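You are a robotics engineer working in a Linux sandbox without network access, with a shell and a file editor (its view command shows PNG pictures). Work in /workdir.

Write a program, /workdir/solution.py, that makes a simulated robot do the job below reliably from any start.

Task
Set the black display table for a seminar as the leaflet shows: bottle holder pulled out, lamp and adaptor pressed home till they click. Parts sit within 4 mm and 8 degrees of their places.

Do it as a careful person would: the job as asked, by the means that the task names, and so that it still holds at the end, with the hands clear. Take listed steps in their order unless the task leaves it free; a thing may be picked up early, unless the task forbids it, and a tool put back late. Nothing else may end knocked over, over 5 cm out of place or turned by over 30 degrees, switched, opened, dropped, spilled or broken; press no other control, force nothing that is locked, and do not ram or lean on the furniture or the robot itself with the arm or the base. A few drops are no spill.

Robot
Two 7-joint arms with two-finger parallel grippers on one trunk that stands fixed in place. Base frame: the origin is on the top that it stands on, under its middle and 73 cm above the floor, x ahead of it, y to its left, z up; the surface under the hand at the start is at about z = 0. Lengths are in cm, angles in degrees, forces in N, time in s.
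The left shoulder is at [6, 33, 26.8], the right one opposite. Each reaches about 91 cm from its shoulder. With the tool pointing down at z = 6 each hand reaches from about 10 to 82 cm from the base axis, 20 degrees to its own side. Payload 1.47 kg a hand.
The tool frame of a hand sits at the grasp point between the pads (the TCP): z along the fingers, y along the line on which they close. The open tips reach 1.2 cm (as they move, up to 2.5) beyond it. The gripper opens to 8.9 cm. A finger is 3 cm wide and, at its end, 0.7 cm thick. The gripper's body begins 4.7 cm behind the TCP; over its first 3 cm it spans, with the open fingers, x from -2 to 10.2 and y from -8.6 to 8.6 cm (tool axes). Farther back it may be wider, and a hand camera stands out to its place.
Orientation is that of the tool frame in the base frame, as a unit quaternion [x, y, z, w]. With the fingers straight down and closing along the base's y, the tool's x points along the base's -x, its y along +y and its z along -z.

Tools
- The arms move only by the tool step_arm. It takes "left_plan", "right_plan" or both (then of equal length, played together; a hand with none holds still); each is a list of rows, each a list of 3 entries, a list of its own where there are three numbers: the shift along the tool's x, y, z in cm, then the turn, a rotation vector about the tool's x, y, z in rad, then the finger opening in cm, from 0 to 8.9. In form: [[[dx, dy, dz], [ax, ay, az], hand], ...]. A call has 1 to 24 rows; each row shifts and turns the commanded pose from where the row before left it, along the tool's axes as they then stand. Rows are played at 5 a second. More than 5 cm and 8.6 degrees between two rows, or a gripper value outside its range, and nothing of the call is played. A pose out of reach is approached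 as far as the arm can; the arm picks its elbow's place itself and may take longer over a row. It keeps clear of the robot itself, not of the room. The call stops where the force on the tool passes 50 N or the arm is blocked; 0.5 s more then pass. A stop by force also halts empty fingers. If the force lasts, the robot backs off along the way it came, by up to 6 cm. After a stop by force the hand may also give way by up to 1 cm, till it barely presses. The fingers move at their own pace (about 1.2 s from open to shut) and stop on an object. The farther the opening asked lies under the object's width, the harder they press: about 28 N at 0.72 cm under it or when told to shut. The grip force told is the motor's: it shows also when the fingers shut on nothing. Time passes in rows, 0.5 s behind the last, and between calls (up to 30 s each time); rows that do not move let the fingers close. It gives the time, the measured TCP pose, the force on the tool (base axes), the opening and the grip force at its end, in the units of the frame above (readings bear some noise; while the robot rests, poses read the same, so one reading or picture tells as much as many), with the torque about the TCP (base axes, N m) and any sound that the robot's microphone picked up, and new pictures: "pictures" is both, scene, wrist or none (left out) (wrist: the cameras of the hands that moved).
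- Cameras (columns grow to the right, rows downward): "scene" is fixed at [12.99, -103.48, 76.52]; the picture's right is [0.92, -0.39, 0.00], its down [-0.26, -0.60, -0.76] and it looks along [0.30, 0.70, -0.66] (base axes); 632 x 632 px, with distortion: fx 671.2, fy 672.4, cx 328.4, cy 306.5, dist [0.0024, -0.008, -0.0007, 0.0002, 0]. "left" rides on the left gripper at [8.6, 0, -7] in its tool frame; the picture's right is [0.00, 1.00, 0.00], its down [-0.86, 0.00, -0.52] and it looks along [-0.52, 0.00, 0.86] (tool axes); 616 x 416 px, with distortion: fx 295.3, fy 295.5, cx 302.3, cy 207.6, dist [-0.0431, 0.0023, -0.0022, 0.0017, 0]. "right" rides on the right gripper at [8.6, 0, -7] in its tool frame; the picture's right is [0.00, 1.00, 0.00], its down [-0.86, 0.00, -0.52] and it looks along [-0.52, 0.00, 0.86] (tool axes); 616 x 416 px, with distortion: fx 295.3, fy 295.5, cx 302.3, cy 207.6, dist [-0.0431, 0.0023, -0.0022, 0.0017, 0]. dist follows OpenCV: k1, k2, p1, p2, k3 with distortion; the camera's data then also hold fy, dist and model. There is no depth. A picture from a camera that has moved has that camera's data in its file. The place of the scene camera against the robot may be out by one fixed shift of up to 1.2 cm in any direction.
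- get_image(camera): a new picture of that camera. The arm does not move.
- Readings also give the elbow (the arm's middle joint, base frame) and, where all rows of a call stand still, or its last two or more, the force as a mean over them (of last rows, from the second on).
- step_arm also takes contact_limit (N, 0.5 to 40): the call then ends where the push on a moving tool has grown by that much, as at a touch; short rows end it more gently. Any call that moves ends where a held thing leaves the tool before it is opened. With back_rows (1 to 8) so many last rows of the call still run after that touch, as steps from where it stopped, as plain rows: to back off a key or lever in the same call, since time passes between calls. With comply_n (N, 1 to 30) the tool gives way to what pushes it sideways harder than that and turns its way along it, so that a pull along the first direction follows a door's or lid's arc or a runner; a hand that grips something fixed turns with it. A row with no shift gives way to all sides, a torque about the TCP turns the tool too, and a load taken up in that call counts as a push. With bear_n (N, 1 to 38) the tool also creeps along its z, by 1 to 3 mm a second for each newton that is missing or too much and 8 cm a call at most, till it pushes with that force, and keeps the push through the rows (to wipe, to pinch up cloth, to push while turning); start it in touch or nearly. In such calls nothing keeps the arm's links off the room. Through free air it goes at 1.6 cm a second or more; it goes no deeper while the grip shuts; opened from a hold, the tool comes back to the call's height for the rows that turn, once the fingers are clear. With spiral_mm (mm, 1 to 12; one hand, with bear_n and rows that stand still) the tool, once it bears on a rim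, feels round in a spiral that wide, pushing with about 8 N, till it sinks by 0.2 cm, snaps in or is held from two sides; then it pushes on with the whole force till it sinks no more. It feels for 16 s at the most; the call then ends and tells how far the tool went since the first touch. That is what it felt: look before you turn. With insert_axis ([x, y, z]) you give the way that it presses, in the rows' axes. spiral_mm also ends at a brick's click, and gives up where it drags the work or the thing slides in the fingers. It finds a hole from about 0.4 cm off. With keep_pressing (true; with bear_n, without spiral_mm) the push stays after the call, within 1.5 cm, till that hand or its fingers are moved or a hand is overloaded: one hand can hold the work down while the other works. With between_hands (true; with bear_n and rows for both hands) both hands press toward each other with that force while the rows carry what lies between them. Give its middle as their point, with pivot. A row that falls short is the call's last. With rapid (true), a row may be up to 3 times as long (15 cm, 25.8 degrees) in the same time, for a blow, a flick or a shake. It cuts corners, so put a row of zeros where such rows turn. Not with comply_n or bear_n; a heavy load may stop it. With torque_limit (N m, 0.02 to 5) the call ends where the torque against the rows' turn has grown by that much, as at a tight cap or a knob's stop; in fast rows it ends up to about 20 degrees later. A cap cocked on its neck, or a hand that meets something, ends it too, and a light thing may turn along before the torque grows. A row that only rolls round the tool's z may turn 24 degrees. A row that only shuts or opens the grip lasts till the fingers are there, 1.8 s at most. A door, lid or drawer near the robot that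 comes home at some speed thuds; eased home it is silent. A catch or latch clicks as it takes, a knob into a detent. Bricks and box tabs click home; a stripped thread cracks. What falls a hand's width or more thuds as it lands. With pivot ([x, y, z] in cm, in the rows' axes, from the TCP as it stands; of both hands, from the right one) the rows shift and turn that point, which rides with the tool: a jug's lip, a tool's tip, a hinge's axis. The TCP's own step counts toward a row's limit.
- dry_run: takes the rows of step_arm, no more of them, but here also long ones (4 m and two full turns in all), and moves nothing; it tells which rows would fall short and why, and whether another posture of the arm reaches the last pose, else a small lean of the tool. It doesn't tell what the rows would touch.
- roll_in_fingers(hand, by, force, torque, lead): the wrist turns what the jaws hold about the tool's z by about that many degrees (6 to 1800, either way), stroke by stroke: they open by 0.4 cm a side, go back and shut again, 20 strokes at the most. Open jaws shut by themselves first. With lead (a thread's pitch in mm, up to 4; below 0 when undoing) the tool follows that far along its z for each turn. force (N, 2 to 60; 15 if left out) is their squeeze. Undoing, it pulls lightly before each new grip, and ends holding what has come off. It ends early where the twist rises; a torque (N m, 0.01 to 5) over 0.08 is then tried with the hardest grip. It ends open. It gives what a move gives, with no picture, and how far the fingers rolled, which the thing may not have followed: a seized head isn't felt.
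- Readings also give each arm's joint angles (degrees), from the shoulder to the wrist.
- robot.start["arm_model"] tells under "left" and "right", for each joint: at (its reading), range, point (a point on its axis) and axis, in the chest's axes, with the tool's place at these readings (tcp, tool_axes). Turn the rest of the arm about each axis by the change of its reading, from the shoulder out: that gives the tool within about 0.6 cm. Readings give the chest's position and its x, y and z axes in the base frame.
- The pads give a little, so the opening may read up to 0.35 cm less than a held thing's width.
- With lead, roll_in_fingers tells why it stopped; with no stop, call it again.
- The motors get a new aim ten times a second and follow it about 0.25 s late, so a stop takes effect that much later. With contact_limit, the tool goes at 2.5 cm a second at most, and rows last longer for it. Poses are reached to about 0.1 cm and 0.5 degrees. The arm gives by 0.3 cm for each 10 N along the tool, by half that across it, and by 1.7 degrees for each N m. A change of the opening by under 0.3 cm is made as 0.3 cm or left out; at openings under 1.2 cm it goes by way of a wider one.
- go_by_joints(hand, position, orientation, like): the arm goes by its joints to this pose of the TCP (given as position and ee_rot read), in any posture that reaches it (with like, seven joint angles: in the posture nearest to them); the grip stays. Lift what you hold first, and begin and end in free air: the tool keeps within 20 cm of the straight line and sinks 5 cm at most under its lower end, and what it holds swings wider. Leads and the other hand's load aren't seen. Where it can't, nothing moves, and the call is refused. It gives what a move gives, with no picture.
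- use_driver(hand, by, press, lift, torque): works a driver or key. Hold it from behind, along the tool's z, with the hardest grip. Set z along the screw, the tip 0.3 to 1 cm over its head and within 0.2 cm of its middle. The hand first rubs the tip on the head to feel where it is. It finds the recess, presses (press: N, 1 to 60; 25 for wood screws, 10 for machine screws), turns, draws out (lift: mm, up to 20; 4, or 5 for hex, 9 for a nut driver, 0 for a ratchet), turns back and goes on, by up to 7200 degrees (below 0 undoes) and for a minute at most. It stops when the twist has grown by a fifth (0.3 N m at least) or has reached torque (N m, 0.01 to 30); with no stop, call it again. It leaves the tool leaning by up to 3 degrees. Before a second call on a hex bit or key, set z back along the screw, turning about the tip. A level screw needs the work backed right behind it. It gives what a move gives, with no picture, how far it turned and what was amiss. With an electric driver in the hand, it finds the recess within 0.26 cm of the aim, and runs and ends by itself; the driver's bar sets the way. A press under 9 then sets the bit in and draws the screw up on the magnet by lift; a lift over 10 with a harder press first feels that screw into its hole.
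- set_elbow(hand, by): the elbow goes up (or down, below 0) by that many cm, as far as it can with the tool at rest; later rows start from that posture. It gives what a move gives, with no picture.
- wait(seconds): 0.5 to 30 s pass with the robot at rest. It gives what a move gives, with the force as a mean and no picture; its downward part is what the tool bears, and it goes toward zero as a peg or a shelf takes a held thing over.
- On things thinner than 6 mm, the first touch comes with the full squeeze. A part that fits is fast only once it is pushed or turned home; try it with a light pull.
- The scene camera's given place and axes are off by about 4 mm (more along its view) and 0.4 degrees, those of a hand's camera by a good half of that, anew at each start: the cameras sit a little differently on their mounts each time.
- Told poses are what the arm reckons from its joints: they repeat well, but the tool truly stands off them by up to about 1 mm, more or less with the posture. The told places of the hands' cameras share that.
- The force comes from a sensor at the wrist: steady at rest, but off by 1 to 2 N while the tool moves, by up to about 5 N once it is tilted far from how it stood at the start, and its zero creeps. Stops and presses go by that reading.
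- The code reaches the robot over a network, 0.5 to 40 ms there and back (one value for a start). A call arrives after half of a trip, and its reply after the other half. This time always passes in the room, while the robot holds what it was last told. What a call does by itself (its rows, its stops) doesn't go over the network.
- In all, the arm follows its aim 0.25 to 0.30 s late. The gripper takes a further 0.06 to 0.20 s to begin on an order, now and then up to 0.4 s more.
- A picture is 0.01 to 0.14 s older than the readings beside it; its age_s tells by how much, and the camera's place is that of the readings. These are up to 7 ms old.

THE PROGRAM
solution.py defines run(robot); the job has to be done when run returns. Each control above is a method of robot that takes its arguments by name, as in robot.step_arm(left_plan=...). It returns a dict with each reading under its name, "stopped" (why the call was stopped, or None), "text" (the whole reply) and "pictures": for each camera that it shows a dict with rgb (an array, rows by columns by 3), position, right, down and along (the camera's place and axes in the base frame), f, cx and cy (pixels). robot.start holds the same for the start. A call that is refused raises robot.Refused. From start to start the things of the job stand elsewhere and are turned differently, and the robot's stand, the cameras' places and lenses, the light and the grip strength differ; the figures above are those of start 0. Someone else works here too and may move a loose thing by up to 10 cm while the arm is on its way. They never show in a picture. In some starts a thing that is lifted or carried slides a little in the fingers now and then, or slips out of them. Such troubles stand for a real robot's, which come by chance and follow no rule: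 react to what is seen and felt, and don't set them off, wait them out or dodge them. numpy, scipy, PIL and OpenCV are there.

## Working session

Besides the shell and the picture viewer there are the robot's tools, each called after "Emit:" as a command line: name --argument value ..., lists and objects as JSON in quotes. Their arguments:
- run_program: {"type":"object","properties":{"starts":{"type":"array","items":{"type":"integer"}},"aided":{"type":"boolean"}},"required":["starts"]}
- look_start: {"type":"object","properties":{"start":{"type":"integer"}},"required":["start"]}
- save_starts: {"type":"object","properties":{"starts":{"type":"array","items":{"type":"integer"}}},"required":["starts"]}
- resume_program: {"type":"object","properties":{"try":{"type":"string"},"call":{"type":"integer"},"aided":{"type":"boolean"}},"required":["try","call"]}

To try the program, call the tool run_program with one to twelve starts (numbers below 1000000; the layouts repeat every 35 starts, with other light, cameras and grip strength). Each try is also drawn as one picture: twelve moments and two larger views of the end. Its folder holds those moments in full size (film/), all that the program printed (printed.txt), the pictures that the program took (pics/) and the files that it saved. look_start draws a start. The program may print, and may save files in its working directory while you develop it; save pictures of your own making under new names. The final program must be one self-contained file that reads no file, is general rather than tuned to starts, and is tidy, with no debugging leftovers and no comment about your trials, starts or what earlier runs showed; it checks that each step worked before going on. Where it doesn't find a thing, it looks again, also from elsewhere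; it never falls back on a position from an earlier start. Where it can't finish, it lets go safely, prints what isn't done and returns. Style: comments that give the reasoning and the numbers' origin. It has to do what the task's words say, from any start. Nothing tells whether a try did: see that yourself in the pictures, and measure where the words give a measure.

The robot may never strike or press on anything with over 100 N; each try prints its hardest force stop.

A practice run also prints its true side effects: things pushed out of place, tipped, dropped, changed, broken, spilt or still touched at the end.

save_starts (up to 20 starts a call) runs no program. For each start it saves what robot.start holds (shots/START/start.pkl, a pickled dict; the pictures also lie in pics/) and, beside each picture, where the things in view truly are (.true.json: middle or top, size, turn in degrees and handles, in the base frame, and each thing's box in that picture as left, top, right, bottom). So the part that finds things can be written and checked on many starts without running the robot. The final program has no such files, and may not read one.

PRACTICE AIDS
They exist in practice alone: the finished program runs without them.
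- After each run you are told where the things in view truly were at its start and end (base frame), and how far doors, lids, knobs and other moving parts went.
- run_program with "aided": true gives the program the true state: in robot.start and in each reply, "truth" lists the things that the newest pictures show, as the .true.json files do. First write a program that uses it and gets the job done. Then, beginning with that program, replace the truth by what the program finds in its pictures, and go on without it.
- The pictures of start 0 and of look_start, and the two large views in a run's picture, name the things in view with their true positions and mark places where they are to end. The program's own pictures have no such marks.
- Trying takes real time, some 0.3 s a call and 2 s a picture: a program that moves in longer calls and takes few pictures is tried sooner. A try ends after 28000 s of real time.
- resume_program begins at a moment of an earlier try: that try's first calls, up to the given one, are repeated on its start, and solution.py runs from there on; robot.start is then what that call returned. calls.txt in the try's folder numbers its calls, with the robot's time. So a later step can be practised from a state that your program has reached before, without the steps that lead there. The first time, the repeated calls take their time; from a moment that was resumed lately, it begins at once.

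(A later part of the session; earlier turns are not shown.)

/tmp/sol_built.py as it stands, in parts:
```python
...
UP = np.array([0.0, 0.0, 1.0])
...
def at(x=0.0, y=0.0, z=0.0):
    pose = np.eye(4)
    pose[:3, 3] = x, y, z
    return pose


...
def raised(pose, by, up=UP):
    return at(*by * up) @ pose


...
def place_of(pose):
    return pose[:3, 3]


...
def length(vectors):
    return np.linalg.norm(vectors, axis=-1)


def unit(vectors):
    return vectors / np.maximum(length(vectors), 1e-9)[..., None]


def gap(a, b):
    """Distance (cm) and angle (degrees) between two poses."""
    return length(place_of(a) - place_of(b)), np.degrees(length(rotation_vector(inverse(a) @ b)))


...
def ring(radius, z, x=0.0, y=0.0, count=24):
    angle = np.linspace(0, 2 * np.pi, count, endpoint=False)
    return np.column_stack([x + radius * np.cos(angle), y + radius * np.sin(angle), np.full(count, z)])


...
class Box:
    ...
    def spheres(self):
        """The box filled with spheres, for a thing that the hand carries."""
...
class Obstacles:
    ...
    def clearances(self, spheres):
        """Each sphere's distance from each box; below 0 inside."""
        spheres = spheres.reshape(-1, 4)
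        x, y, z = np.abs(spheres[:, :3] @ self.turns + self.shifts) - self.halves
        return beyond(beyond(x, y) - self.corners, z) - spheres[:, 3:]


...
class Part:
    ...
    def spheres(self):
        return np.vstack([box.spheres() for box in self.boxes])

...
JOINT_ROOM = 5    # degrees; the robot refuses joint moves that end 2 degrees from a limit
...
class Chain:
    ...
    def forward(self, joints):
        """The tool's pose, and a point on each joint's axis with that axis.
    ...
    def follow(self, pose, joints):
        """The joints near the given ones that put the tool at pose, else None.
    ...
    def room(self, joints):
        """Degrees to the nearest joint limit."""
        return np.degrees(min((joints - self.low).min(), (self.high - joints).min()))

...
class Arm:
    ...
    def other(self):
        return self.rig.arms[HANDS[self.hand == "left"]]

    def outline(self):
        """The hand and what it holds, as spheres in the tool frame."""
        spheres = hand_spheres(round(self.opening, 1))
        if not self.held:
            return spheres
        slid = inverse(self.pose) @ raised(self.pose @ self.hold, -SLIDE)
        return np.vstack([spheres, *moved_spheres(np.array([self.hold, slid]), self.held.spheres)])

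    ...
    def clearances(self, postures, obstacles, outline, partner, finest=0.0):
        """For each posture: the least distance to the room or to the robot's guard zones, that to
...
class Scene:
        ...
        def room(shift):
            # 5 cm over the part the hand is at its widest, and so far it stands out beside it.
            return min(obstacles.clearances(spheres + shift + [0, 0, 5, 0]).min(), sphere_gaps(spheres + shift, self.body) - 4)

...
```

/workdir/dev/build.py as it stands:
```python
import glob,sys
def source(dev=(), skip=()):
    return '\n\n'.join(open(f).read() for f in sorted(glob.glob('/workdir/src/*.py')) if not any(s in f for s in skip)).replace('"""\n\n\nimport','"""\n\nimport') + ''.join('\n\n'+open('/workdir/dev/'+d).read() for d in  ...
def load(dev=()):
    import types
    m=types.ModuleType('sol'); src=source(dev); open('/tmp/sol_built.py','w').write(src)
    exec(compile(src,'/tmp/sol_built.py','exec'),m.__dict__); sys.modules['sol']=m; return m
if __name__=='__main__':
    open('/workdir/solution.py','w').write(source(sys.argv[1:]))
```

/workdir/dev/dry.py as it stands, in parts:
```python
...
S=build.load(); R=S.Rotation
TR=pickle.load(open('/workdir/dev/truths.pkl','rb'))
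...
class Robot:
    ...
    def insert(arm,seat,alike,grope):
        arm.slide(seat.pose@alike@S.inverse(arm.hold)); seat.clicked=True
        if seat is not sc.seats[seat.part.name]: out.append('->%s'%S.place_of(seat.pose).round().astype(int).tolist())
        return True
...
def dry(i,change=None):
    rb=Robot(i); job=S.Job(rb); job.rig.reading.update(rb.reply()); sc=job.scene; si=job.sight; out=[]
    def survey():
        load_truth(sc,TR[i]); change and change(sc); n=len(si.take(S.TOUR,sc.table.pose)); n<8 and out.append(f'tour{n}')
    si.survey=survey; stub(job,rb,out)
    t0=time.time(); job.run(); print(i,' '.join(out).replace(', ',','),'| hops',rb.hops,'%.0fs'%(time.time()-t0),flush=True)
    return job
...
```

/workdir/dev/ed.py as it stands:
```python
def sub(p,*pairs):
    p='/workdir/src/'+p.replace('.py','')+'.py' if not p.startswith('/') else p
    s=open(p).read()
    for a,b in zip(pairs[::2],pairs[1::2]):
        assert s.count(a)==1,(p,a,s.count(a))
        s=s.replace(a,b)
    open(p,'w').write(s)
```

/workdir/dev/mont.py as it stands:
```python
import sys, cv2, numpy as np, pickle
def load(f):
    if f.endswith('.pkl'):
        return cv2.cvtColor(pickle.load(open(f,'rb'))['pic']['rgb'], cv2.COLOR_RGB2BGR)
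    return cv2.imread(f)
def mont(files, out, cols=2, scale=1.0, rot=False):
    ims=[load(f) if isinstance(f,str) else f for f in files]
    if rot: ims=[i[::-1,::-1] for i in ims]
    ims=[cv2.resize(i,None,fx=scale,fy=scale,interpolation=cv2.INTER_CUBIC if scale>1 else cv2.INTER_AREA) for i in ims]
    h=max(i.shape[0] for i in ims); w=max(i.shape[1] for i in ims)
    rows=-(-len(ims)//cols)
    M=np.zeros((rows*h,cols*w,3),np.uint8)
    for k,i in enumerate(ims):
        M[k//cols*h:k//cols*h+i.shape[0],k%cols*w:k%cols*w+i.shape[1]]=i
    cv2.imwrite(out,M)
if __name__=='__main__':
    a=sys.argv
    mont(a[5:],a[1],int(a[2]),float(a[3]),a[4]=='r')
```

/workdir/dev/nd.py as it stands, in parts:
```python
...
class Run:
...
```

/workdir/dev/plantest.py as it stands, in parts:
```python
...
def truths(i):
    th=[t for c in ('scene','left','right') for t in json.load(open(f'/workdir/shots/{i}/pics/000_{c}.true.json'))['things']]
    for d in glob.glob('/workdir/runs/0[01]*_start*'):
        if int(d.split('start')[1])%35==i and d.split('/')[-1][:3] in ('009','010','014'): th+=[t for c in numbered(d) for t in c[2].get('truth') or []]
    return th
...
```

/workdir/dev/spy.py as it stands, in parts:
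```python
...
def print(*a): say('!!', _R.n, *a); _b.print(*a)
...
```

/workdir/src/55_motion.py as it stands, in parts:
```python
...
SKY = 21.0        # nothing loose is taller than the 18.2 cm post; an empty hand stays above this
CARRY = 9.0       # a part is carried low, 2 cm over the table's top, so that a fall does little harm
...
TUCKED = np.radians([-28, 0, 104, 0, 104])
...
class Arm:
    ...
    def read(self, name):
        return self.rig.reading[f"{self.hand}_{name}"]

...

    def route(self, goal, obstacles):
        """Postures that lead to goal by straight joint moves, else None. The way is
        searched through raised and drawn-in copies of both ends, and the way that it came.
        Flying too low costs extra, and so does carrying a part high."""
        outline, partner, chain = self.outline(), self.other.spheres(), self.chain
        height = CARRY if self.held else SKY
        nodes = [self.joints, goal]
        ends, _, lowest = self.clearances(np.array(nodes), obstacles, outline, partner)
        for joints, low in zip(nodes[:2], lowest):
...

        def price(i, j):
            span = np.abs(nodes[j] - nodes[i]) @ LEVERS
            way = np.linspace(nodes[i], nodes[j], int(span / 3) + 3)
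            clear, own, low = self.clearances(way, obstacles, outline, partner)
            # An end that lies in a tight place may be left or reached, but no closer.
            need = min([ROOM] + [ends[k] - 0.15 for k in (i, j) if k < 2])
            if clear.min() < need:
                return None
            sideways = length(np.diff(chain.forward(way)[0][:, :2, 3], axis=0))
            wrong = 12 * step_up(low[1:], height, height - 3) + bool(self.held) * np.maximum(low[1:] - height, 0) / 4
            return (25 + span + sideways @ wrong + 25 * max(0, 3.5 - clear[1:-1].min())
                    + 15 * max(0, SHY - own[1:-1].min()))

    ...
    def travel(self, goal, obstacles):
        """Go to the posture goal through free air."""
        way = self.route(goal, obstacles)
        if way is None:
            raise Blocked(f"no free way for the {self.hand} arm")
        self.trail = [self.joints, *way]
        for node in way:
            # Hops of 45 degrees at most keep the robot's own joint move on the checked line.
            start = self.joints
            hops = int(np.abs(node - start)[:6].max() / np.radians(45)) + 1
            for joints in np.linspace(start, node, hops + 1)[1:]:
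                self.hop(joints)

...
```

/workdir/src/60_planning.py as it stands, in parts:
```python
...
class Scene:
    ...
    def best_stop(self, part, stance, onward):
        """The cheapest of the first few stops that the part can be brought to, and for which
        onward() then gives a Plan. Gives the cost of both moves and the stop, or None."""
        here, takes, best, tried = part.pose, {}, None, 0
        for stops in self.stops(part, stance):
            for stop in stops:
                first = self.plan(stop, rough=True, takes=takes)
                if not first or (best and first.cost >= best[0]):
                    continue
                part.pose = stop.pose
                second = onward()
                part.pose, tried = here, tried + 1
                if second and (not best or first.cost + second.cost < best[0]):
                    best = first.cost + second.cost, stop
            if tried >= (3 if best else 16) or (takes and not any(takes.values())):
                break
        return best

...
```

```bash
cd /workdir && git status 2>/dev/null | head -1; grep -n "edges_alone" src/35_fitting.py; head -5 runs/023_start208/log.txt | cut -c1-200; export OMP_NUM_THREADS=1 OPENBLAS_NUM_THREADS=1; (timeout 560 python3 dev/cal.py 0 2 1.5 > /tmp/d1.txt 2>&1 & timeout 560 python3 dev/cal.py 1 2 1.5 > /tmp/d2.txt 2>&1; wait; cat /tmp/d1.txt /tmp/d2.txt | sed 's/  */ /g')
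```

```text
97:def edges_alone(trace, shape, pose, boxes):
117:            edges.append(nearest_edges(trace, reach) if reach else edges_alone(trace, shape, pose, boxes))
  MISSING ['second marker']
  13 locate adaptor 4 ([-6.8, 11.1, 1.5], 'up', [-0.0, 1.0, -0.0]) err [-0.05, -0.04, -0.0] yaw -0.3 tilt 90
  13 locate second marker 4 ([18.4, 42.8, 1.3], 'up', [0.02, 0.99, -0.1]) err [-0.11, 0.0, -0.02] yaw 0.0 tilt 96
  13 ends adaptor 170.72 171.0
== adaptor 13 546.1 cpu 18.99
020_start102 first [0.47 0.15] | [ 0.01 -0.04] yaw -0.10 min 1.00 | [ 0.01 -0.04] yaw -0.10 min 1.00 0.4s
/018_start80 first [-0.05 0.28] | [-0.07 -0.03] yaw -0.15 min 0.29 | [-0.09 0.03] yaw -0.08 min 0.99 0.4s
/020_start88 first [ 0.01 -0.29] | [ 0.02 -0.02] yaw 0.00 min 1.00 | [ 0.02 -0.02] yaw 0.00 min 1.00 0.4s
/018_start55 first [ 0.16 -0.3 ] | [ 0.08 -0.09] yaw -0.36 min 0.26 | [-0.05 -0.06] yaw 0.14 min 1.00 0.4s
019_start141 first [-0.56 -0.44] | [0. 0.04] yaw -0.15 min 1.00 | [0. 0.04] yaw -0.14 min 1.00 0.4s
021_start188 first [-0.33 -0.03] | [-0.1 0.02] yaw -0.21 min 1.00 | [-0.1 0.02] yaw -0.21 min 1.00 0.4s
021_start190 first [ 0.21 -0.37] | [-0.07 -0.06] yaw 0.08 min 1.00 | [-0.07 -0.06] yaw 0.08 min 1.00 0.4s
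021_start194 first [0.87 0.37] | [0.14 0.02] yaw -0.34 min 0.25 | [ 0.03 -0. ] yaw 0.06 min 1.00 0.4s
021_start197 first [-0.05 -0.47] | [ 0.04 -0.05] yaw 0.09 min 1.00 | [ 0.04 -0.05] yaw 0.09 min 1.00 0.4s
021_start199 first [-0.58 0.15] | [-0.15 -0.1 ] yaw -0.53 min 0.38 | [-0.04 -0.03] yaw -0.11 min 1.00 0.4s
021_start202 first [ 0.9 -0.79] | [-0.05 0. ] yaw -0.09 min 1.00 | [-0.05 0. ] yaw -0.09 min 1.00 0.4s
022_start204 first [ 0.22 -0.84] | [ 0.02 -0.06] yaw -0.00 min 0.11 | [-0.1 -0.02] yaw 0.38 min 0.99 0.4s
022_start206 first [-0.09 -0.11] | [ 0.04 -0. ] yaw -0.27 min 1.00 | [ 0.04 -0. ] yaw -0.27 min 1.00 0.4s
022_start209 first [-0.64 -0.31] | [-0.08 -0.08] yaw -0.07 min 1.00 | [-0.08 -0.08] yaw -0.08 min 1.00 0.4s
022_start213 first [-0.8 -0.64] | [-0.72 -0.79] yaw 0.16 min 0.01 | [-0.05 -0.07] yaw 0.02 min 1.00 0.4s
024_start215 first [-0.8 -0.55] | [-0.59 -0.7 ] yaw 0.24 min 0.11 | [-0.14 -0.16] yaw 0.04 min 1.00 0.4s
024_start217 first [-0.38 -0.46] | [-0.02 -0.03] yaw 0.03 min 1.00 | [-0.02 -0.03] yaw 0.03 min 1.00 0.4s
026_start300 first [ 0.34 -0.21] | [-0.02 -0.08] yaw 0.06 min 1.00 | [-0.02 -0.08] yaw 0.06 min 1.00 0.3s
026_start310 first [-0.85 -0.56] | [-0.82 -0.61] yaw 0.45 min 0.14 | [-0.04 -0.03] yaw -0.10 min 1.00 0.3s
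/018_start71 first [-0.07 -0.43] | [-0.01 -0.02] yaw 0.19 min 1.00 | [-0.01 -0.02] yaw 0.19 min 1.00 0.4s
/017_start81 first [-0.28 0.15] | [-0.02 -0.05] yaw 0.02 min 1.00 | [-0.02 -0.05] yaw 0.02 min 1.00 0.4s
/020_start52 first [-1.01 -0.59] | [-0.98 -0.73] yaw -0.11 min 0.02 | [-0.02 -0.04] yaw 0.03 min 1.00 0.4s
019_start137 first [-0.17 -0.19] | [ 0.07 -0.06] yaw -0.12 min 0.66 | [ 0.05 -0.05] yaw -0.05 min 1.00 0.3s
019_start150 first [-1.13 -0.5 ] | [-1.25 -0.36] yaw 0.96 min 0.13 | [-0.06 -0.07] yaw -0.02 min 1.00 0.4s
021_start189 first [0.34 0.78] | [-0.06 -0.01] yaw -0.08 min 1.00 | [-0.06 -0.01] yaw -0.08 min 1.00 0.4s
021_start191 first [-0.76 -0.8 ] | [-0.79 -0.11] yaw 1.24 min 0.06 | [-0.05 -0.05] yaw -0.06 min 1.00 0.4s
021_start196 first [0.04 0.33] | [ 0.05 -0.04] yaw 0.09 min 1.00 | [ 0.05 -0.05] yaw 0.09 min 1.00 0.4s
021_start198 first [-0.06 -0.42] | [-0.05 -0.02] yaw -0.02 min 1.00 | [-0.05 -0.02] yaw -0.02 min 1.00 0.4s
021_start200 first [-0.65 0.32] | [-0.71 0.4 ] yaw 0.15 min 0.10 | [-0.1 -0.04] yaw 0.16 min 1.00 0.4s
021_start203 first [ 0.08 -0.78] | [-0.19 -0.12] yaw 0.25 min 0.21 | [-0.09 -0.09] yaw -0.09 min 0.95 0.4s
022_start205 first [-1.3 -0.04] | [-1.47 -0.16] yaw 0.74 min 0.03 | [-0.11 -0.07] yaw -0.31 min 0.98 0.4s
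023_start208 the table with its leaflet is not to be seen
022_start212 first [-0.48 0.2 ] | [-0.05 -0.04] yaw -0.06 min 1.00 | [-0.05 -0.04] yaw -0.06 min 1.00 0.4s
022_start214 first [ 0.36 -0.48] | [-0.11 -0.08] yaw -0.16 min 1.00 | [-0.11 -0.08] yaw -0.16 min 1.00 0.4s
024_start216 first [-0.48 -0.74] | [-0.22 -0.12] yaw 0.65 min 0.38 | [-0.04 -0.09] yaw 0.03 min 0.97 0.4s
024_start218 first [-1.28 0.83] | [-1.3 0.88] yaw 0.86 min 0.21 | [-0.02 -0. ] yaw -0.16 min 0.96 0.4s
026_start306 first [-0.38 0.38] | [-0.19 -0.04] yaw 0.72 min 0.43 | [ 0.02 -0.03] yaw -0.05 min 1.00 0.4s
```

```bash
cd /workdir && export OMP_NUM_THREADS=1 OPENBLAS_NUM_THREADS=1; cat > /tmp/c.py <<'EOF'
import sys; sys.path.insert(0,'/workdir/dev')
from nd import *
R=Run('026_start300'); TR=pickle.load(open('/workdir/dev/truths.pkl','rb'))
things=[t for c in R.C[:70] if isinstance(c[2],dict) for t in c[2].get('truth') or []]
TR[20]=things; pickle.dump(TR,open('/workdir/dev/truths.pkl','wb'))
EOF
python3 /tmp/c.py; python3 dev/dry.py 20; grep -n "" runs/026_start300/log.txt | sed -n '/lamp head 2/,/391/p' | cut -c1-200 | head -40
```

```text
20 bloc:l0.7 ^13 mark:l0.0 ^14 mark:l0.4 ^13 adap:r6.4 ^13 post:r1.5 ^20 head:l9.3 !!no free way for the left arm ^9 ->[7,-24,1] head:r9.7 !!no free way for the right arm ^9 ->[7,-23,1] head:l13.3 !!no free way for the left arm ^9 ->[7,-23,1] head:r13.7 !!no free way for the right arm ^9 ->[7,-23,1] head:l16.4 ^36 ->[9,21,1] head:r6.2 !!no free way for the right arm ^9 ->[9,21,1] head:r10.6 !!no free way for the right arm head:r8.9 ^24 ->[9,-15,1] head:l3.0 ^33 bott:r0.0 ^12 tabl:r0.8 ^33 phon:r1.4 ^18 | hops 225 61s
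104:== lamp head 290 421.0 cpu 47.7
105:  detour lamp head (np.float64(15.3), [9.0, 21.0, 1.0])
106:  plan lamp head left 9.24 width 2.6 tilt 32.1
107:  305 check lamp head True 0.99/120 err [-0.02, 0.06, -0.0] yaw 0.6 tilt 0
108:  308 check lamp head True 0.78/148 err [-0.02, 0.06, -0.0] yaw 0.3 tilt 0
109:  313 rest 0.63/117 moved [0.0, 0.13, -0.0] ang 0.0 err [-0.01, 0.06, 0.02] yaw 1.1 tilt 2
110:!! 314 Trouble: no free way for the left arm
111:  LETGO lamp head False [13.79, -23.42, 12.95]
112:  318 hand 0.61/115 0.60 moved [0.0, 0.0, 0.0] ang 0.0 err [-0.05, -0.01, 0.05] yaw 1.1 tilt 3
113:      shift [0.0, 0.0, 0.0] 0.00/0
114:  321 hand 0.55/114 0.57 moved [0.0, 0.0, 0.0] ang 0.0 err [0.05, -0.01, -0.0] yaw 1.5 tilt 5
115:      shift [0.0, 0.0, 0.0] 0.00/0
116:   # 323 step_arm 475.0 stopped in row 4 (left hand): TOUCH
117:  323 insert True off [-0.05, -0.06, 0.14]
118:  327 confirm lamp head True 0.00/0 off 0.09 1.0 err [0.06, 0.1, -0.0] yaw 0.3 tilt 0
119:== lamp head 327 479.1 cpu 56.28
120:  detour lamp head (np.float64(15.8), [9.0, 21.0, 1.0])
121:  plan lamp head right 9.73 width 2.6 tilt 32.1
122:  343 check lamp head True 0.96/126 err [0.05, 0.03, -0.0] yaw 0.3 tilt 0
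123:  346 check lamp head True 0.81/146 err [0.05, 0.01, -0.0] yaw 0.2 tilt 0
124:  351 rest 0.62/115 moved [0.0, 0.11, -0.0] ang 0.0 err [-0.07, -0.09, 0.0] yaw 1.6 tilt 1
125:!! 352 Trouble: no free way for the right arm
126:  LETGO lamp head False [13.83, -23.48, 12.86]
127:  356 hand 0.59/112 0.62 moved [0.0, 0.0, 0.0] ang 0.0 err [-0.01, -0.16, -0.03] yaw 1.5 tilt 3
128:      shift [0.0, 0.0, 0.0] 0.00/0
129:  359 hand 0.63/110 0.64 moved [0.0, 0.0, 0.0] ang 0.0 err [-0.04, -0.05, -0.01] yaw 1.9 tilt 3
130:      shift [0.0, 0.0, 0.0] 0.00/0
131:   # 361 step_arm 534.0 stopped in row 3 (right hand): TOUCH
132:  361 insert True off [-0.06, 0.0, 0.11]
133:  365 confirm lamp head True 0.00/0 off 0.04 1.4 err [0.05, -0.05, -0.0] yaw -0.2 tilt 0
134:== lamp head 365 538.1 cpu 64.36
135:  detour lamp head (np.float64(21.9), [9.0, 21.0, 1.0])
136:  plan lamp head left 13.56 width 2.6 tilt 32.1
137:  381 check lamp head True 0.99/125 err [0.06, 0.03, -0.0] yaw -0.0 tilt 0
138:  384 check lamp head True 0.69/157 err [0.06, 0.04, -0.0] yaw -0.3 tilt 0
139:  389 rest 0.48/117 moved [0.0, 0.14, -0.0] ang 0.0 err [-0.08, -0.01, -0.01] yaw 1.5 tilt 2
140:!! 390 Trouble: no free way for the left arm
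141:  LETGO lamp head False [13.85, -23.54, 12.98]
142:  394 hand 0.56/115 0.57 moved [0.0, 0.0, 0.0] ang 0.0 err [-0.08, -0.02, 0.04] yaw 1.5 tilt 3
143:      shift [0.0, 0.0, 0.0] 0.00/0
```

```bash
cd /workdir && export OMP_NUM_THREADS=1 OPENBLAS_NUM_THREADS=1; cat > /tmp/c.py <<'EOF'
import sys; sys.path.insert(0,'/workdir/dev')
from dry import *
np.set_printoptions(precision=1,suppress=True,linewidth=170)
r0=S.Arm.route; seen=[]
def route(arm,goal,ob):
    w=r0(arm,goal,ob)
    if w is None:
        ol,pa=arm.outline(),arm.other.spheres()
        for nm,q in (('start',arm.joints),('goal',goal)):
            c=arm.clearances(q,ob,ol,pa); T=arm.chain.forward(q)[0]
            print(arm.hand,nm,np.degrees(q),S.place_of(T),T[:3,2],'clear,own,low',np.ravel(c))
            outward=(S.place_of(T)-arm.chain.shoulder)*[1,1,0]
            for lift in (3,6,10,15,20,29):
                n=arm.chain.follow(S.raised(T,lift),q)
                if n is None: print('   lift',lift,None); continue
                c=arm.clearances(np.linspace(q,n,9),ob,ol,pa); print('   lift',lift,'room %.0f'%arm.chain.room(n),'clear %.1f own %.1f'%(c[0].min(),c[1].min()))
    return w
S.Arm.route=route
dry(20)
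EOF
python3 /tmp/c.py | head -90
```

```text
left start [  71.3   26.7    0.   101.5   37.9   59.8 -137.8] [ 13.8 -23.4  12.9] [-0.5 -0.1 -0.8] clear,own,low [2.  2.  6.8]
   lift 3 room 40 clear 1.9 own 1.9
   lift 6 room 42 clear 1.9 own 1.9
   lift 10 room 45 clear 1.7 own 1.7
   lift 15 room 49 clear 0.8 own 0.8
   lift 20 room 52 clear -0.1 own -0.1
   lift 29 room 60 clear -2.1 own -2.1
left goal [131.1 -30.6   0.  172.8 -16.3  67.3 138.2] [ 2.5 20.5  7.6] [ 0.5  0.2 -0.8] clear,own,low [1.5 2.7 1.5]
   lift 3 room 10 clear 1.5 own 2.7
   lift 6 room 13 clear 1.5 own 2.7
   lift 10 room 18 clear 1.5 own 2.7
   lift 15 room 25 clear 1.5 own 2.7
   lift 20 room 33 clear 1.5 own 2.7
   lift 29 room 39 clear 1.5 own 2.7
right start [  33.2  -37.9    0.   166.6    9.2   82.3 -143.3] [ 13.7 -23.4  12.9] [-0.5 -0.1 -0.8] clear,own,low [2.  2.  6.8]
   lift 3 room 18 clear 2.0 own 2.0
   lift 6 room 21 clear 2.0 own 2.0
   lift 10 room 27 clear 1.2 own 1.2
   lift 15 room 35 clear -2.6 own -2.6
   lift 20 room 36 clear -2.8 own -2.8
   lift 29 room 38 clear -0.5 own -0.5
right goal [ 77.3  27.8  30.  113.5 -58.8  56.3 148. ] [ 2.5 20.5  7.6] [ 0.5  0.2 -0.8] clear,own,low [1.5 2.2 1.5]
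   lift 3 room 31 clear 1.5 own 2.2
   lift 6 room 34 clear 1.5 own 2.2
   lift 10 room 39 clear 1.5 own 2.2
   lift 15 room 45 clear 1.1 own 1.1
   lift 20 room 50 clear 0.2 own 0.2
   lift 29 room 57 clear -1.4 own -1.4
left start [  71.3   26.7    0.   101.5   37.9   59.8 -137.8] [ 13.8 -23.4  12.9] [-0.5 -0.1 -0.8] clear,own,low [2.  2.  6.8]
   lift 3 room 40 clear 2.0 own 2.0
   lift 6 room 42 clear 1.9 own 1.9
   lift 10 room 45 clear 1.7 own 1.7
   lift 15 room 49 clear 0.8 own 0.8
   lift 20 room 52 clear -0.1 own -0.1
   lift 29 room 60 clear -2.0 own -2.0
left goal [131.1 -30.6   0.  172.8 -16.3  67.3 138.2] [ 2.5 20.5  7.6] [ 0.5  0.2 -0.8] clear,own,low [1.5 2.7 1.5]
   lift 3 room 10 clear 1.5 own 2.7
   lift 6 room 13 clear 1.5 own 2.7
   lift 10 room 18 clear 1.5 own 2.7
   lift 15 room 25 clear 1.5 own 2.7
   lift 20 room 33 clear 1.5 own 2.7
   lift 29 room 39 clear 1.5 own 2.7
right start [  33.3  -37.9    0.   166.6    9.3   82.3 -143.3] [ 13.7 -23.4  12.9] [-0.5 -0.1 -0.8] clear,own,low [2.  2.  6.8]
   lift 3 room 18 clear 2.0 own 2.0
   lift 6 room 21 clear 2.0 own 2.0
   lift 10 room 27 clear 1.2 own 1.2
   lift 15 room 35 clear -2.5 own -2.5
   lift 20 room 36 clear -2.7 own -2.7
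   lift 29 room 38 clear -0.5 own -0.5
right goal [ 77.3  27.8  30.  113.5 -58.8  56.3 148. ] [ 2.5 20.5  7.6] [ 0.5  0.2 -0.8] clear,own,low [1.5 2.2 1.5]
   lift 3 room 31 clear 1.5 own 2.2
   lift 6 room 34 clear 1.5 own 2.2
   lift 10 room 39 clear 1.5 own 2.2
   lift 15 room 45 clear 1.1 own 1.1
   lift 20 room 50 clear 0.2 own 0.2
   lift 29 room 57 clear -1.4 own -1.4
right start [ 97.8  14.1   0.  119.9 -26.6  39.3 -60.8] [ 3.1 20.5 12.8] [ 0.3  0.2 -0.9] clear,own,low [2.  2.  6.8]
   lift 3 room 63 clear 1.9 own 1.9
   lift 6 room 64 clear 1.0 own 1.0
   lift 10 room 68 clear 0.4 own 0.4
   lift 15 room 73 clear -0.1 own -0.1
   lift 20 room 75 clear -0.6 own -0.6
   lift 29 room 74 clear -1.6 own -1.6
right goal [ 75.2 -14.    0.  158.1  -3.   55.   34. ] [ 12.9 -10.4   7.5] [-0.  -0.3 -0.9] clear,own,low [1.5 2.1 1.5]
   lift 3 room 25 clear 1.5 own 2.1
   lift 6 room 27 clear 1.5 own 2.1
   lift 10 room 31 clear 1.5 own 2.0
   lift 15 room 38 clear 1.5 own 2.0
   lift 20 room 45 clear 1.5 own 1.9
   lift 29 room 61 clear 1.5 own 1.9
right start [ 97.8  14.4   0.  120.  -26.9  38.9 -60.5] [ 3.1 20.5 12.5] [ 0.3  0.2 -0.9] clear,own,low [1.7 1.7 9.5]
   lift 3 room 62 clear 1.6 own 1.6
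   lift 6 room 64 clear 0.6 own 0.6
   lift 10 room 68 clear 0.1 own 0.1
   lift 15 room 73 clear -0.4 own -0.4
   lift 20 room 75 clear -0.9 own -0.9
   lift 29 room 74 clear -1.9 own -1.9
right goal [ 67.9  49.7  60.   93.9 -74.1 101.2 144. ] [ 1.9 21.  12.2] [ 0.7  0.  -0.7] clear,own,low [2.5 2.5 9.6]
   lift 3 room 34 clear 2.4 own 2.4
   lift 6 room 36 clear 2.3 own 2.3
   lift 10 room 40 clear 1.2 own 1.2
   lift 15 room 45 clear 0.5 own 0.5
   lift 20 room 50 clear -0.2 own -0.2
   lift 29 room 55 clear -2.6 own -2.6
20 bloc:l0.7 ^13 mark:l0.0 ^14 mark:l0.4 ^13 adap:r6.4 ^13 post:r1.5 ^20 head:l9.3 !!no free way for the left arm ^9 ->[7,-24,1] head:r9.7 !!no free way for the right arm ^9 ->[7,-23,1] head:l13.3 !!no free way for the left arm ^9 ->[7,-23,1] head:r13.7 !!no free way for the right arm ^9 ->[7,-23,1] head:l16.4 ^36 ->[9,21,1] head:r6.2 !!no free way for the right arm ^9 ->[9,21,1] head:r10.6 !!no free way for the right arm head:r8.9 ^24 ->[9,-15,1] head:l3.0 ^33 bott:r0.0 ^12 tabl:r0.8 ^33 phon:r1.4 ^18 | hops 225 57s
```

```bash
cd /workdir && cat > /tmp/e1.py <<'EOF'
import sys; sys.path.insert(0,'/workdir/dev')
from ed import sub
s=open('/workdir/src/55_motion.py').read()
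a=s.index('    def route(self'); b=s.index('        def price(i, j):')
sub('55_motion', s[a:b], '''    def waypoints(self, end, rise, over, sideways):
        """Copies of the posture end that are raised and drawn in, or also moved 10 cm to each
        side. rise takes the hand to the height at which it travels, and over above all."""
        chain, tool = self.chain, self.chain.forward(end)[0]
        outward = (place_of(tool) - chain.shoulder) * [1, 1, 0]
        shifts = [lift * UP + (radius * unit(outward) - outward if radius else 0) for lift, radius in dict.fromkeys(
            [(rise, 0), (over, 0), (over + 9, 0), (rise, 32), (over, 32), (over + 9, 40), (over / 2, 28)])]
        if sideways:
            shifts += [shift for lift in (rise, over) for shift in ring(10, lift, count=6)]
        copies = [chain.follow(at(*shift) @ tool, end) for shift in shifts if length(shift) > 1]
        return ([copy for copy in copies if copy is not None and chain.room(copy) > JOINT_ROOM]
                + [np.r_[chain.sense * np.arctan2(outward[1], outward[0]), TUCKED, end[6]]])

    def route(self, goal, obstacles, sideways=False):
        """Postures that lead to goal by straight joint moves, else None. The way is
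        searched through the waypoints of both ends, and the way that the arm came.
        Flying too low costs extra, and so does carrying a part high."""
        outline, partner, chain = self.outline(), self.other.spheres(), self.chain
        height = CARRY if self.held else SKY
        nodes = [self.joints, goal]
        ends, _, lowest = self.clearances(np.array(nodes), obstacles, outline, partner)
        for end, low in zip(nodes[:2], lowest):
            nodes += self.waypoints(end, max(height + 1 - low, 0), max(SKY + 1 - low, 0), sideways)
        # The hand may have to roll before or after a long leg, rather than on it.
        most = len(nodes) + 14
        for one, two in itertools.combinations(nodes[2:], 2):
            if abs(one[6] - two[6]) > 0.5 and gap(chain.forward(one)[0], chain.forward(two)[0])[0] > 15:
                nodes += [np.r_[one[:6], two[6]], np.r_[two[:6], one[6]]][:max(0, most - len(nodes))]
        nodes += self.trail

''',
'''        way = self.route(goal, obstacles)
''','''        way = self.route(goal, obstacles) or self.route(goal, obstacles, sideways=True)
''')
sub('60_planning',
'''            if tried >= (3 if best else 16) or (takes and not any(takes.values())):
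''','''            # The worse the best is so far, the longer it pays to look on.
            if tried >= np.clip(best[0] if best else np.inf, 3, 16) or (takes and not any(takes.values())):
''')
EOF
python3 /tmp/e1.py && export OMP_NUM_THREADS=1 OPENBLAS_NUM_THREADS=1 && cp /tmp/d1.txt /tmp/cal1.txt; (timeout 570 python3 dev/dry.py $(seq 0 17) > /tmp/d1.txt 2>&1 & timeout 570 python3 dev/dry.py $(seq 18 34) > /tmp/d2.txt 2>&1; wait; cat /tmp/d1.txt /tmp/d2.txt | sed -E 's/mark:[lr][0-9.]+ \^[0-9]+ //g')
```

```text
0 bloc:l2.3 ^24 adap:r0.5 ^18 post:r0.0 ^19 head:r1.4 ^25 bott:l0.0 ^13 tabl:r0.8 ^33 phon:r0.0 ^12 | hops 114 11s
1 bloc:l2.3 ^24 adap:l4.1 ^19 post:r0.0 ^18 head:r5.0 ^25 bott:l0.0 ^12 ->[9,-15,8] bott:l0.0 ^13 tabl:r0.6 ^33 phon:r0.2 ^13 | hops 117 12s
2 bloc:l2.0 ^12 adap:l0.0 ^13 post:l0.0 ^18 head:l1.5 ^34 bott:r0.2 ^18 ->[9,-9,8] bott:l0.0 ^13 tabl:r0.8 ^33 phon:r0.2 ^12 | hops 119 13s
3 bloc:l1.1 ^24 adap:r0.8 ^12 post:r0.0 ^24 head:r7.5 ^25 bott:l0.0 ^12 ->[9,-15,8] bott:l0.0 ^13 tabl:r2.3 ^33 phon:r0.1 ^13 | hops 119 14s
4 bloc:l7.7 ^24 adap:r0.0 ^12 post:l0.0 ^18 head:l1.5 ^25 bott:l2.1 ^13 tabl:r1.0 ^33 phon:r0.4 ^12 | hops 132 12s
5 bloc:r3.1 ^12 adap:l2.2 ^12 post:l0.0 ^18 head:l1.5 ^25 bott:l0.0 ^13 ->[9,-15,8] bott:l0.0 ^14 tabl:r0.5 ^33 phon:r0.1 ^12 | hops 144 15s
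6 bloc:r1.5 ^33 adap:r1.9 ^12 post:l0.0 ^26 head:l1.7 ^34 bott:l0.0 ^14 ->[9,-15,8] bott:l0.0 ^14 tabl:r1.6 ^33 phon:r0.8 ^18 | hops 169 17s
7 bloc:r0.2 ^13 adap:r2.2 ^24 post:l0.0 ^18 head:l1.9 ^34 bott:r0.0 ^13 ->[14,-3,8] bott:l0.0 ^17 tabl:r0.5 ^33 phon:r0.4 ^12 | hops 165 17s
8 bott:r0.0 ^18 ->[33,25,15] bloc:l2.9 ^12 adap:r2.3 ^19 post:l0.0 ^19 head:l0.0 ^25 bott:l0.9 ^16 tabl:r1.5 ^33 phon:r1.2 ^12 | hops 170 16s
9 bloc:l2.5 ^13 adap:r2.2 ^13 post:r0.0 ^18 head:r5.9 ^25 bott:r0.5 ^17 tabl:r0.8 ^24 phon:r0.0 ^11 | hops 114 10s
10 bloc:r0.2 ^12 adap:r4.2 ^27 post:l0.0 ^18 head:l0.2 ^12 ->[9,-15,1] head:l1.5 ^34 bott:l1.1 ^13 tabl:r1.7 ^33 phon:r0.1 ^12 | hops 159 21s
11 bloc:r5.6 ^18 adap:l0.0 ^12 post:l0.0 ^18 head:l3.1 ^12 ->[9,-15,1] head:l1.5 ^34 bott:r1.6 ^13 tabl:r3.7 ^29 phon:r0.0 ^17 | hops 126 13s
12 bloc:l3.0 ^33 adap:r0.4 ^17 post:r1.9 ^18 head:r5.2 ^37 bott:l0.0 ^12 tabl:r0.6 ^33 phon:r0.3 ^13 | hops 113 10s
13 bloc:l0.2 ^12 adap:l0.0 ^12 post:l0.0 ^18 head:l0.8 ^33 ->[9,-15,1] head:l1.5 ^34 bott:l0.2 ^14 ->[9,-15,8] bott:l0.0 ^14 tabl:r0.4 ^33 phon:r0.0 ^17 | hops 131 20s
14 bloc:r0.2 ^12 adap:l0.0 ^12 post:l0.0 ^18 head:l1.9 ^34 bott:l2.0 ^12 tabl:r1.1 ^33 phon:r0.5 ^18 | hops 138 11s
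15 bloc:l2.1 ^12 adap:r2.0 ^13 post:l0.0 ^18 head:r6.1 ^25 bott:r1.5 ^24 tabl:r0.4 ^33 phon:r0.0 ^12 | hops 121 11s
16 bloc:l1.6 ^12 adap:l0.1 ^13 post:l0.0 ^18 head:l1.5 ^25 bott:r0.2 ^15 ->[9,-9,8] bott:l0.0 ^13 tabl:r3.2 ^31 phon:r0.0 ^17 | hops 131 14s
17 bloc:l1.2 ^12 adap:r2.7 ^33 post:l0.0 ^16 head:l3.6 ^25 ->[28,20,8] head:r0.5 ^26 bott:l0.2 ^12 ->[28,20,15] bott:l0.8 ^16 tabl:r0.8 ^33 phon:r1.6 ^33 | hops 176 22s
18 bloc:r4.2 ^12 adap:l2.4 ^13 post:r1.5 ^18 head:r7.2 ^24 ->[19,15,1] head:r0.5 ^34 bott:l0.9 ^10 tabl:r0.6 ^33 phon:r0.3 ^11 | hops 143 21s
19 bloc:r1.4 ^24 adap:r0.0 ^12 post:l0.0 ^15 head:l0.6 ^26 bott:l1.5 ^13 tabl:r0.6 ^33 phon:r0.4 ^33 | hops 164 14s
20 bloc:l0.7 ^13 adap:r6.4 ^13 post:r1.5 ^20 head:l5.3 ^14 ->[33,5,8] head:r0.7 ^25 bott:r0.0 ^12 tabl:r0.8 ^33 phon:r1.4 ^18 | hops 121 15s
21 bloc:r0.2 ^13 adap:l0.5 ^13 post:r2.9 ^25 head:r9.4 ^16 ->[19,15,1] head:r1.5 ^25 bott:r0.3 ^12 tabl:r1.1 ^33 phon:r1.4 ^33 | hops 132 15s
22 bloc:r1.0 ^13 adap:l0.0 ^13 post:l0.1 ^18 head:l3.9 ^34 bott:r0.2 ^17 ->[9,-9,8] bott:l0.0 ^13 tabl:r1.2 ^33 phon:r1.0 ^18 | hops 148 12s
23 bloc:l2.9 ^24 adap:l1.5 ^13 post:r0.0 ^18 head:r5.9 ^25 bott:l0.0 ^13 tabl:r0.5 ^33 phon:r0.3 ^18 | hops 114 8s
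24 bloc:r0.2 ^12 adap:l2.2 ^13 post:l0.0 ^18 head:l1.5 ^25 bott:r0.2 ^14 ->[9,-9,8] bott:l0.0 ^13 tabl:r1.6 ^33 phon:r1.3 ^18 | hops 145 13s
25 bloc:r0.2 ^12 adap:l0.7 ^13 post:l0.0 ^19 head:l2.3 ^33 ->[9,-15,1] head:l1.5 ^34 bott:l0.0 ^13 tabl:r0.6 ^33 phon:r0.1 ^12 | hops 146 15s
26 bloc:l0.2 ^12 adap:l0.8 ^12 post:l0.0 ^19 head:l1.5 ^25 bott:l0.0 ^13 ->[9,-15,8] bott:l0.0 ^14 tabl:r0.9 ^33 phon:r0.2 ^12 | hops 122 13s
27 bloc:l1.1 ^12 adap:l1.8 ^13 post:l1.5 ^20 head:l2.5 ^33 ->[9,-9,1] head:r2.8 ^25 bott:r0.0 ^12 ->[33,15,15] bott:l0.0 ^16 tabl:r1.2 ^33 phon:r1.3 ^12 | hops 127 13s
28 bloc:l0.2 ^13 adap:r2.8 ^12 post:l0.0 ^17 head:l2.2 ^34 bott:l1.6 ^12 tabl:r0.4 ^33 phon:r0.2 ^18 | hops 135 9s
29 bloc:l2.1 ^12 adap:r0.4 ^12 post:l0.0 ^15 head:l0.9 ^25 bott:r0.2 ^12 tabl:r0.4 ^33 phon:r0.1 ^33 | hops 141 13s
30 bloc:r0.9 ^24 adap:l3.2 ^14 post:l0.0 ^18 head:l1.5 ^25 bott:l0.0 ^13 tabl:r0.4 ^33 phon:r0.0 ^17 | hops 139 9s
31 bott:r0.1 ^14 ->[14,-3,8] bloc:r1.6 ^12 adap:r0.7 ^13 post:l0.0 ^18 head:l4.4 ^34 bott:l0.0 ^17 tabl:r0.6 ^33 phon:r0.2 ^12 | hops 164 15s
32 bloc:r2.1 ^12 adap:l3.1 ^25 ->[38,-10,10] adap:r0.0 ^20 post:r0.0 ^19 head:r3.4 ^25 bott:l0.0 ^13 tabl:r0.8 ^33 phon:r0.0 ^12 | hops 142 13s
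33 bloc:l0.3 ^12 adap:r0.8 ^24 post:r0.0 ^24 head:r4.1 ^34 bott:l0.0 ^13 ->[19,3,8] bott:l0.0 ^13 tabl:r2.0 ^33 phon:r0.1 ^13 | hops 120 16s
34 bloc:l0.4 ^13 adap:l1.5 ^14 post:r0.0 ^18 head:r3.0 ^25 bott:l0.0 ^12 tabl:r0.6 ^33 phon:r0.3 ^12 | hops 111 9s
```

```bash
cd /workdir && python3 dev/build.py rec.py spy.py
```

```text
(no output)
```

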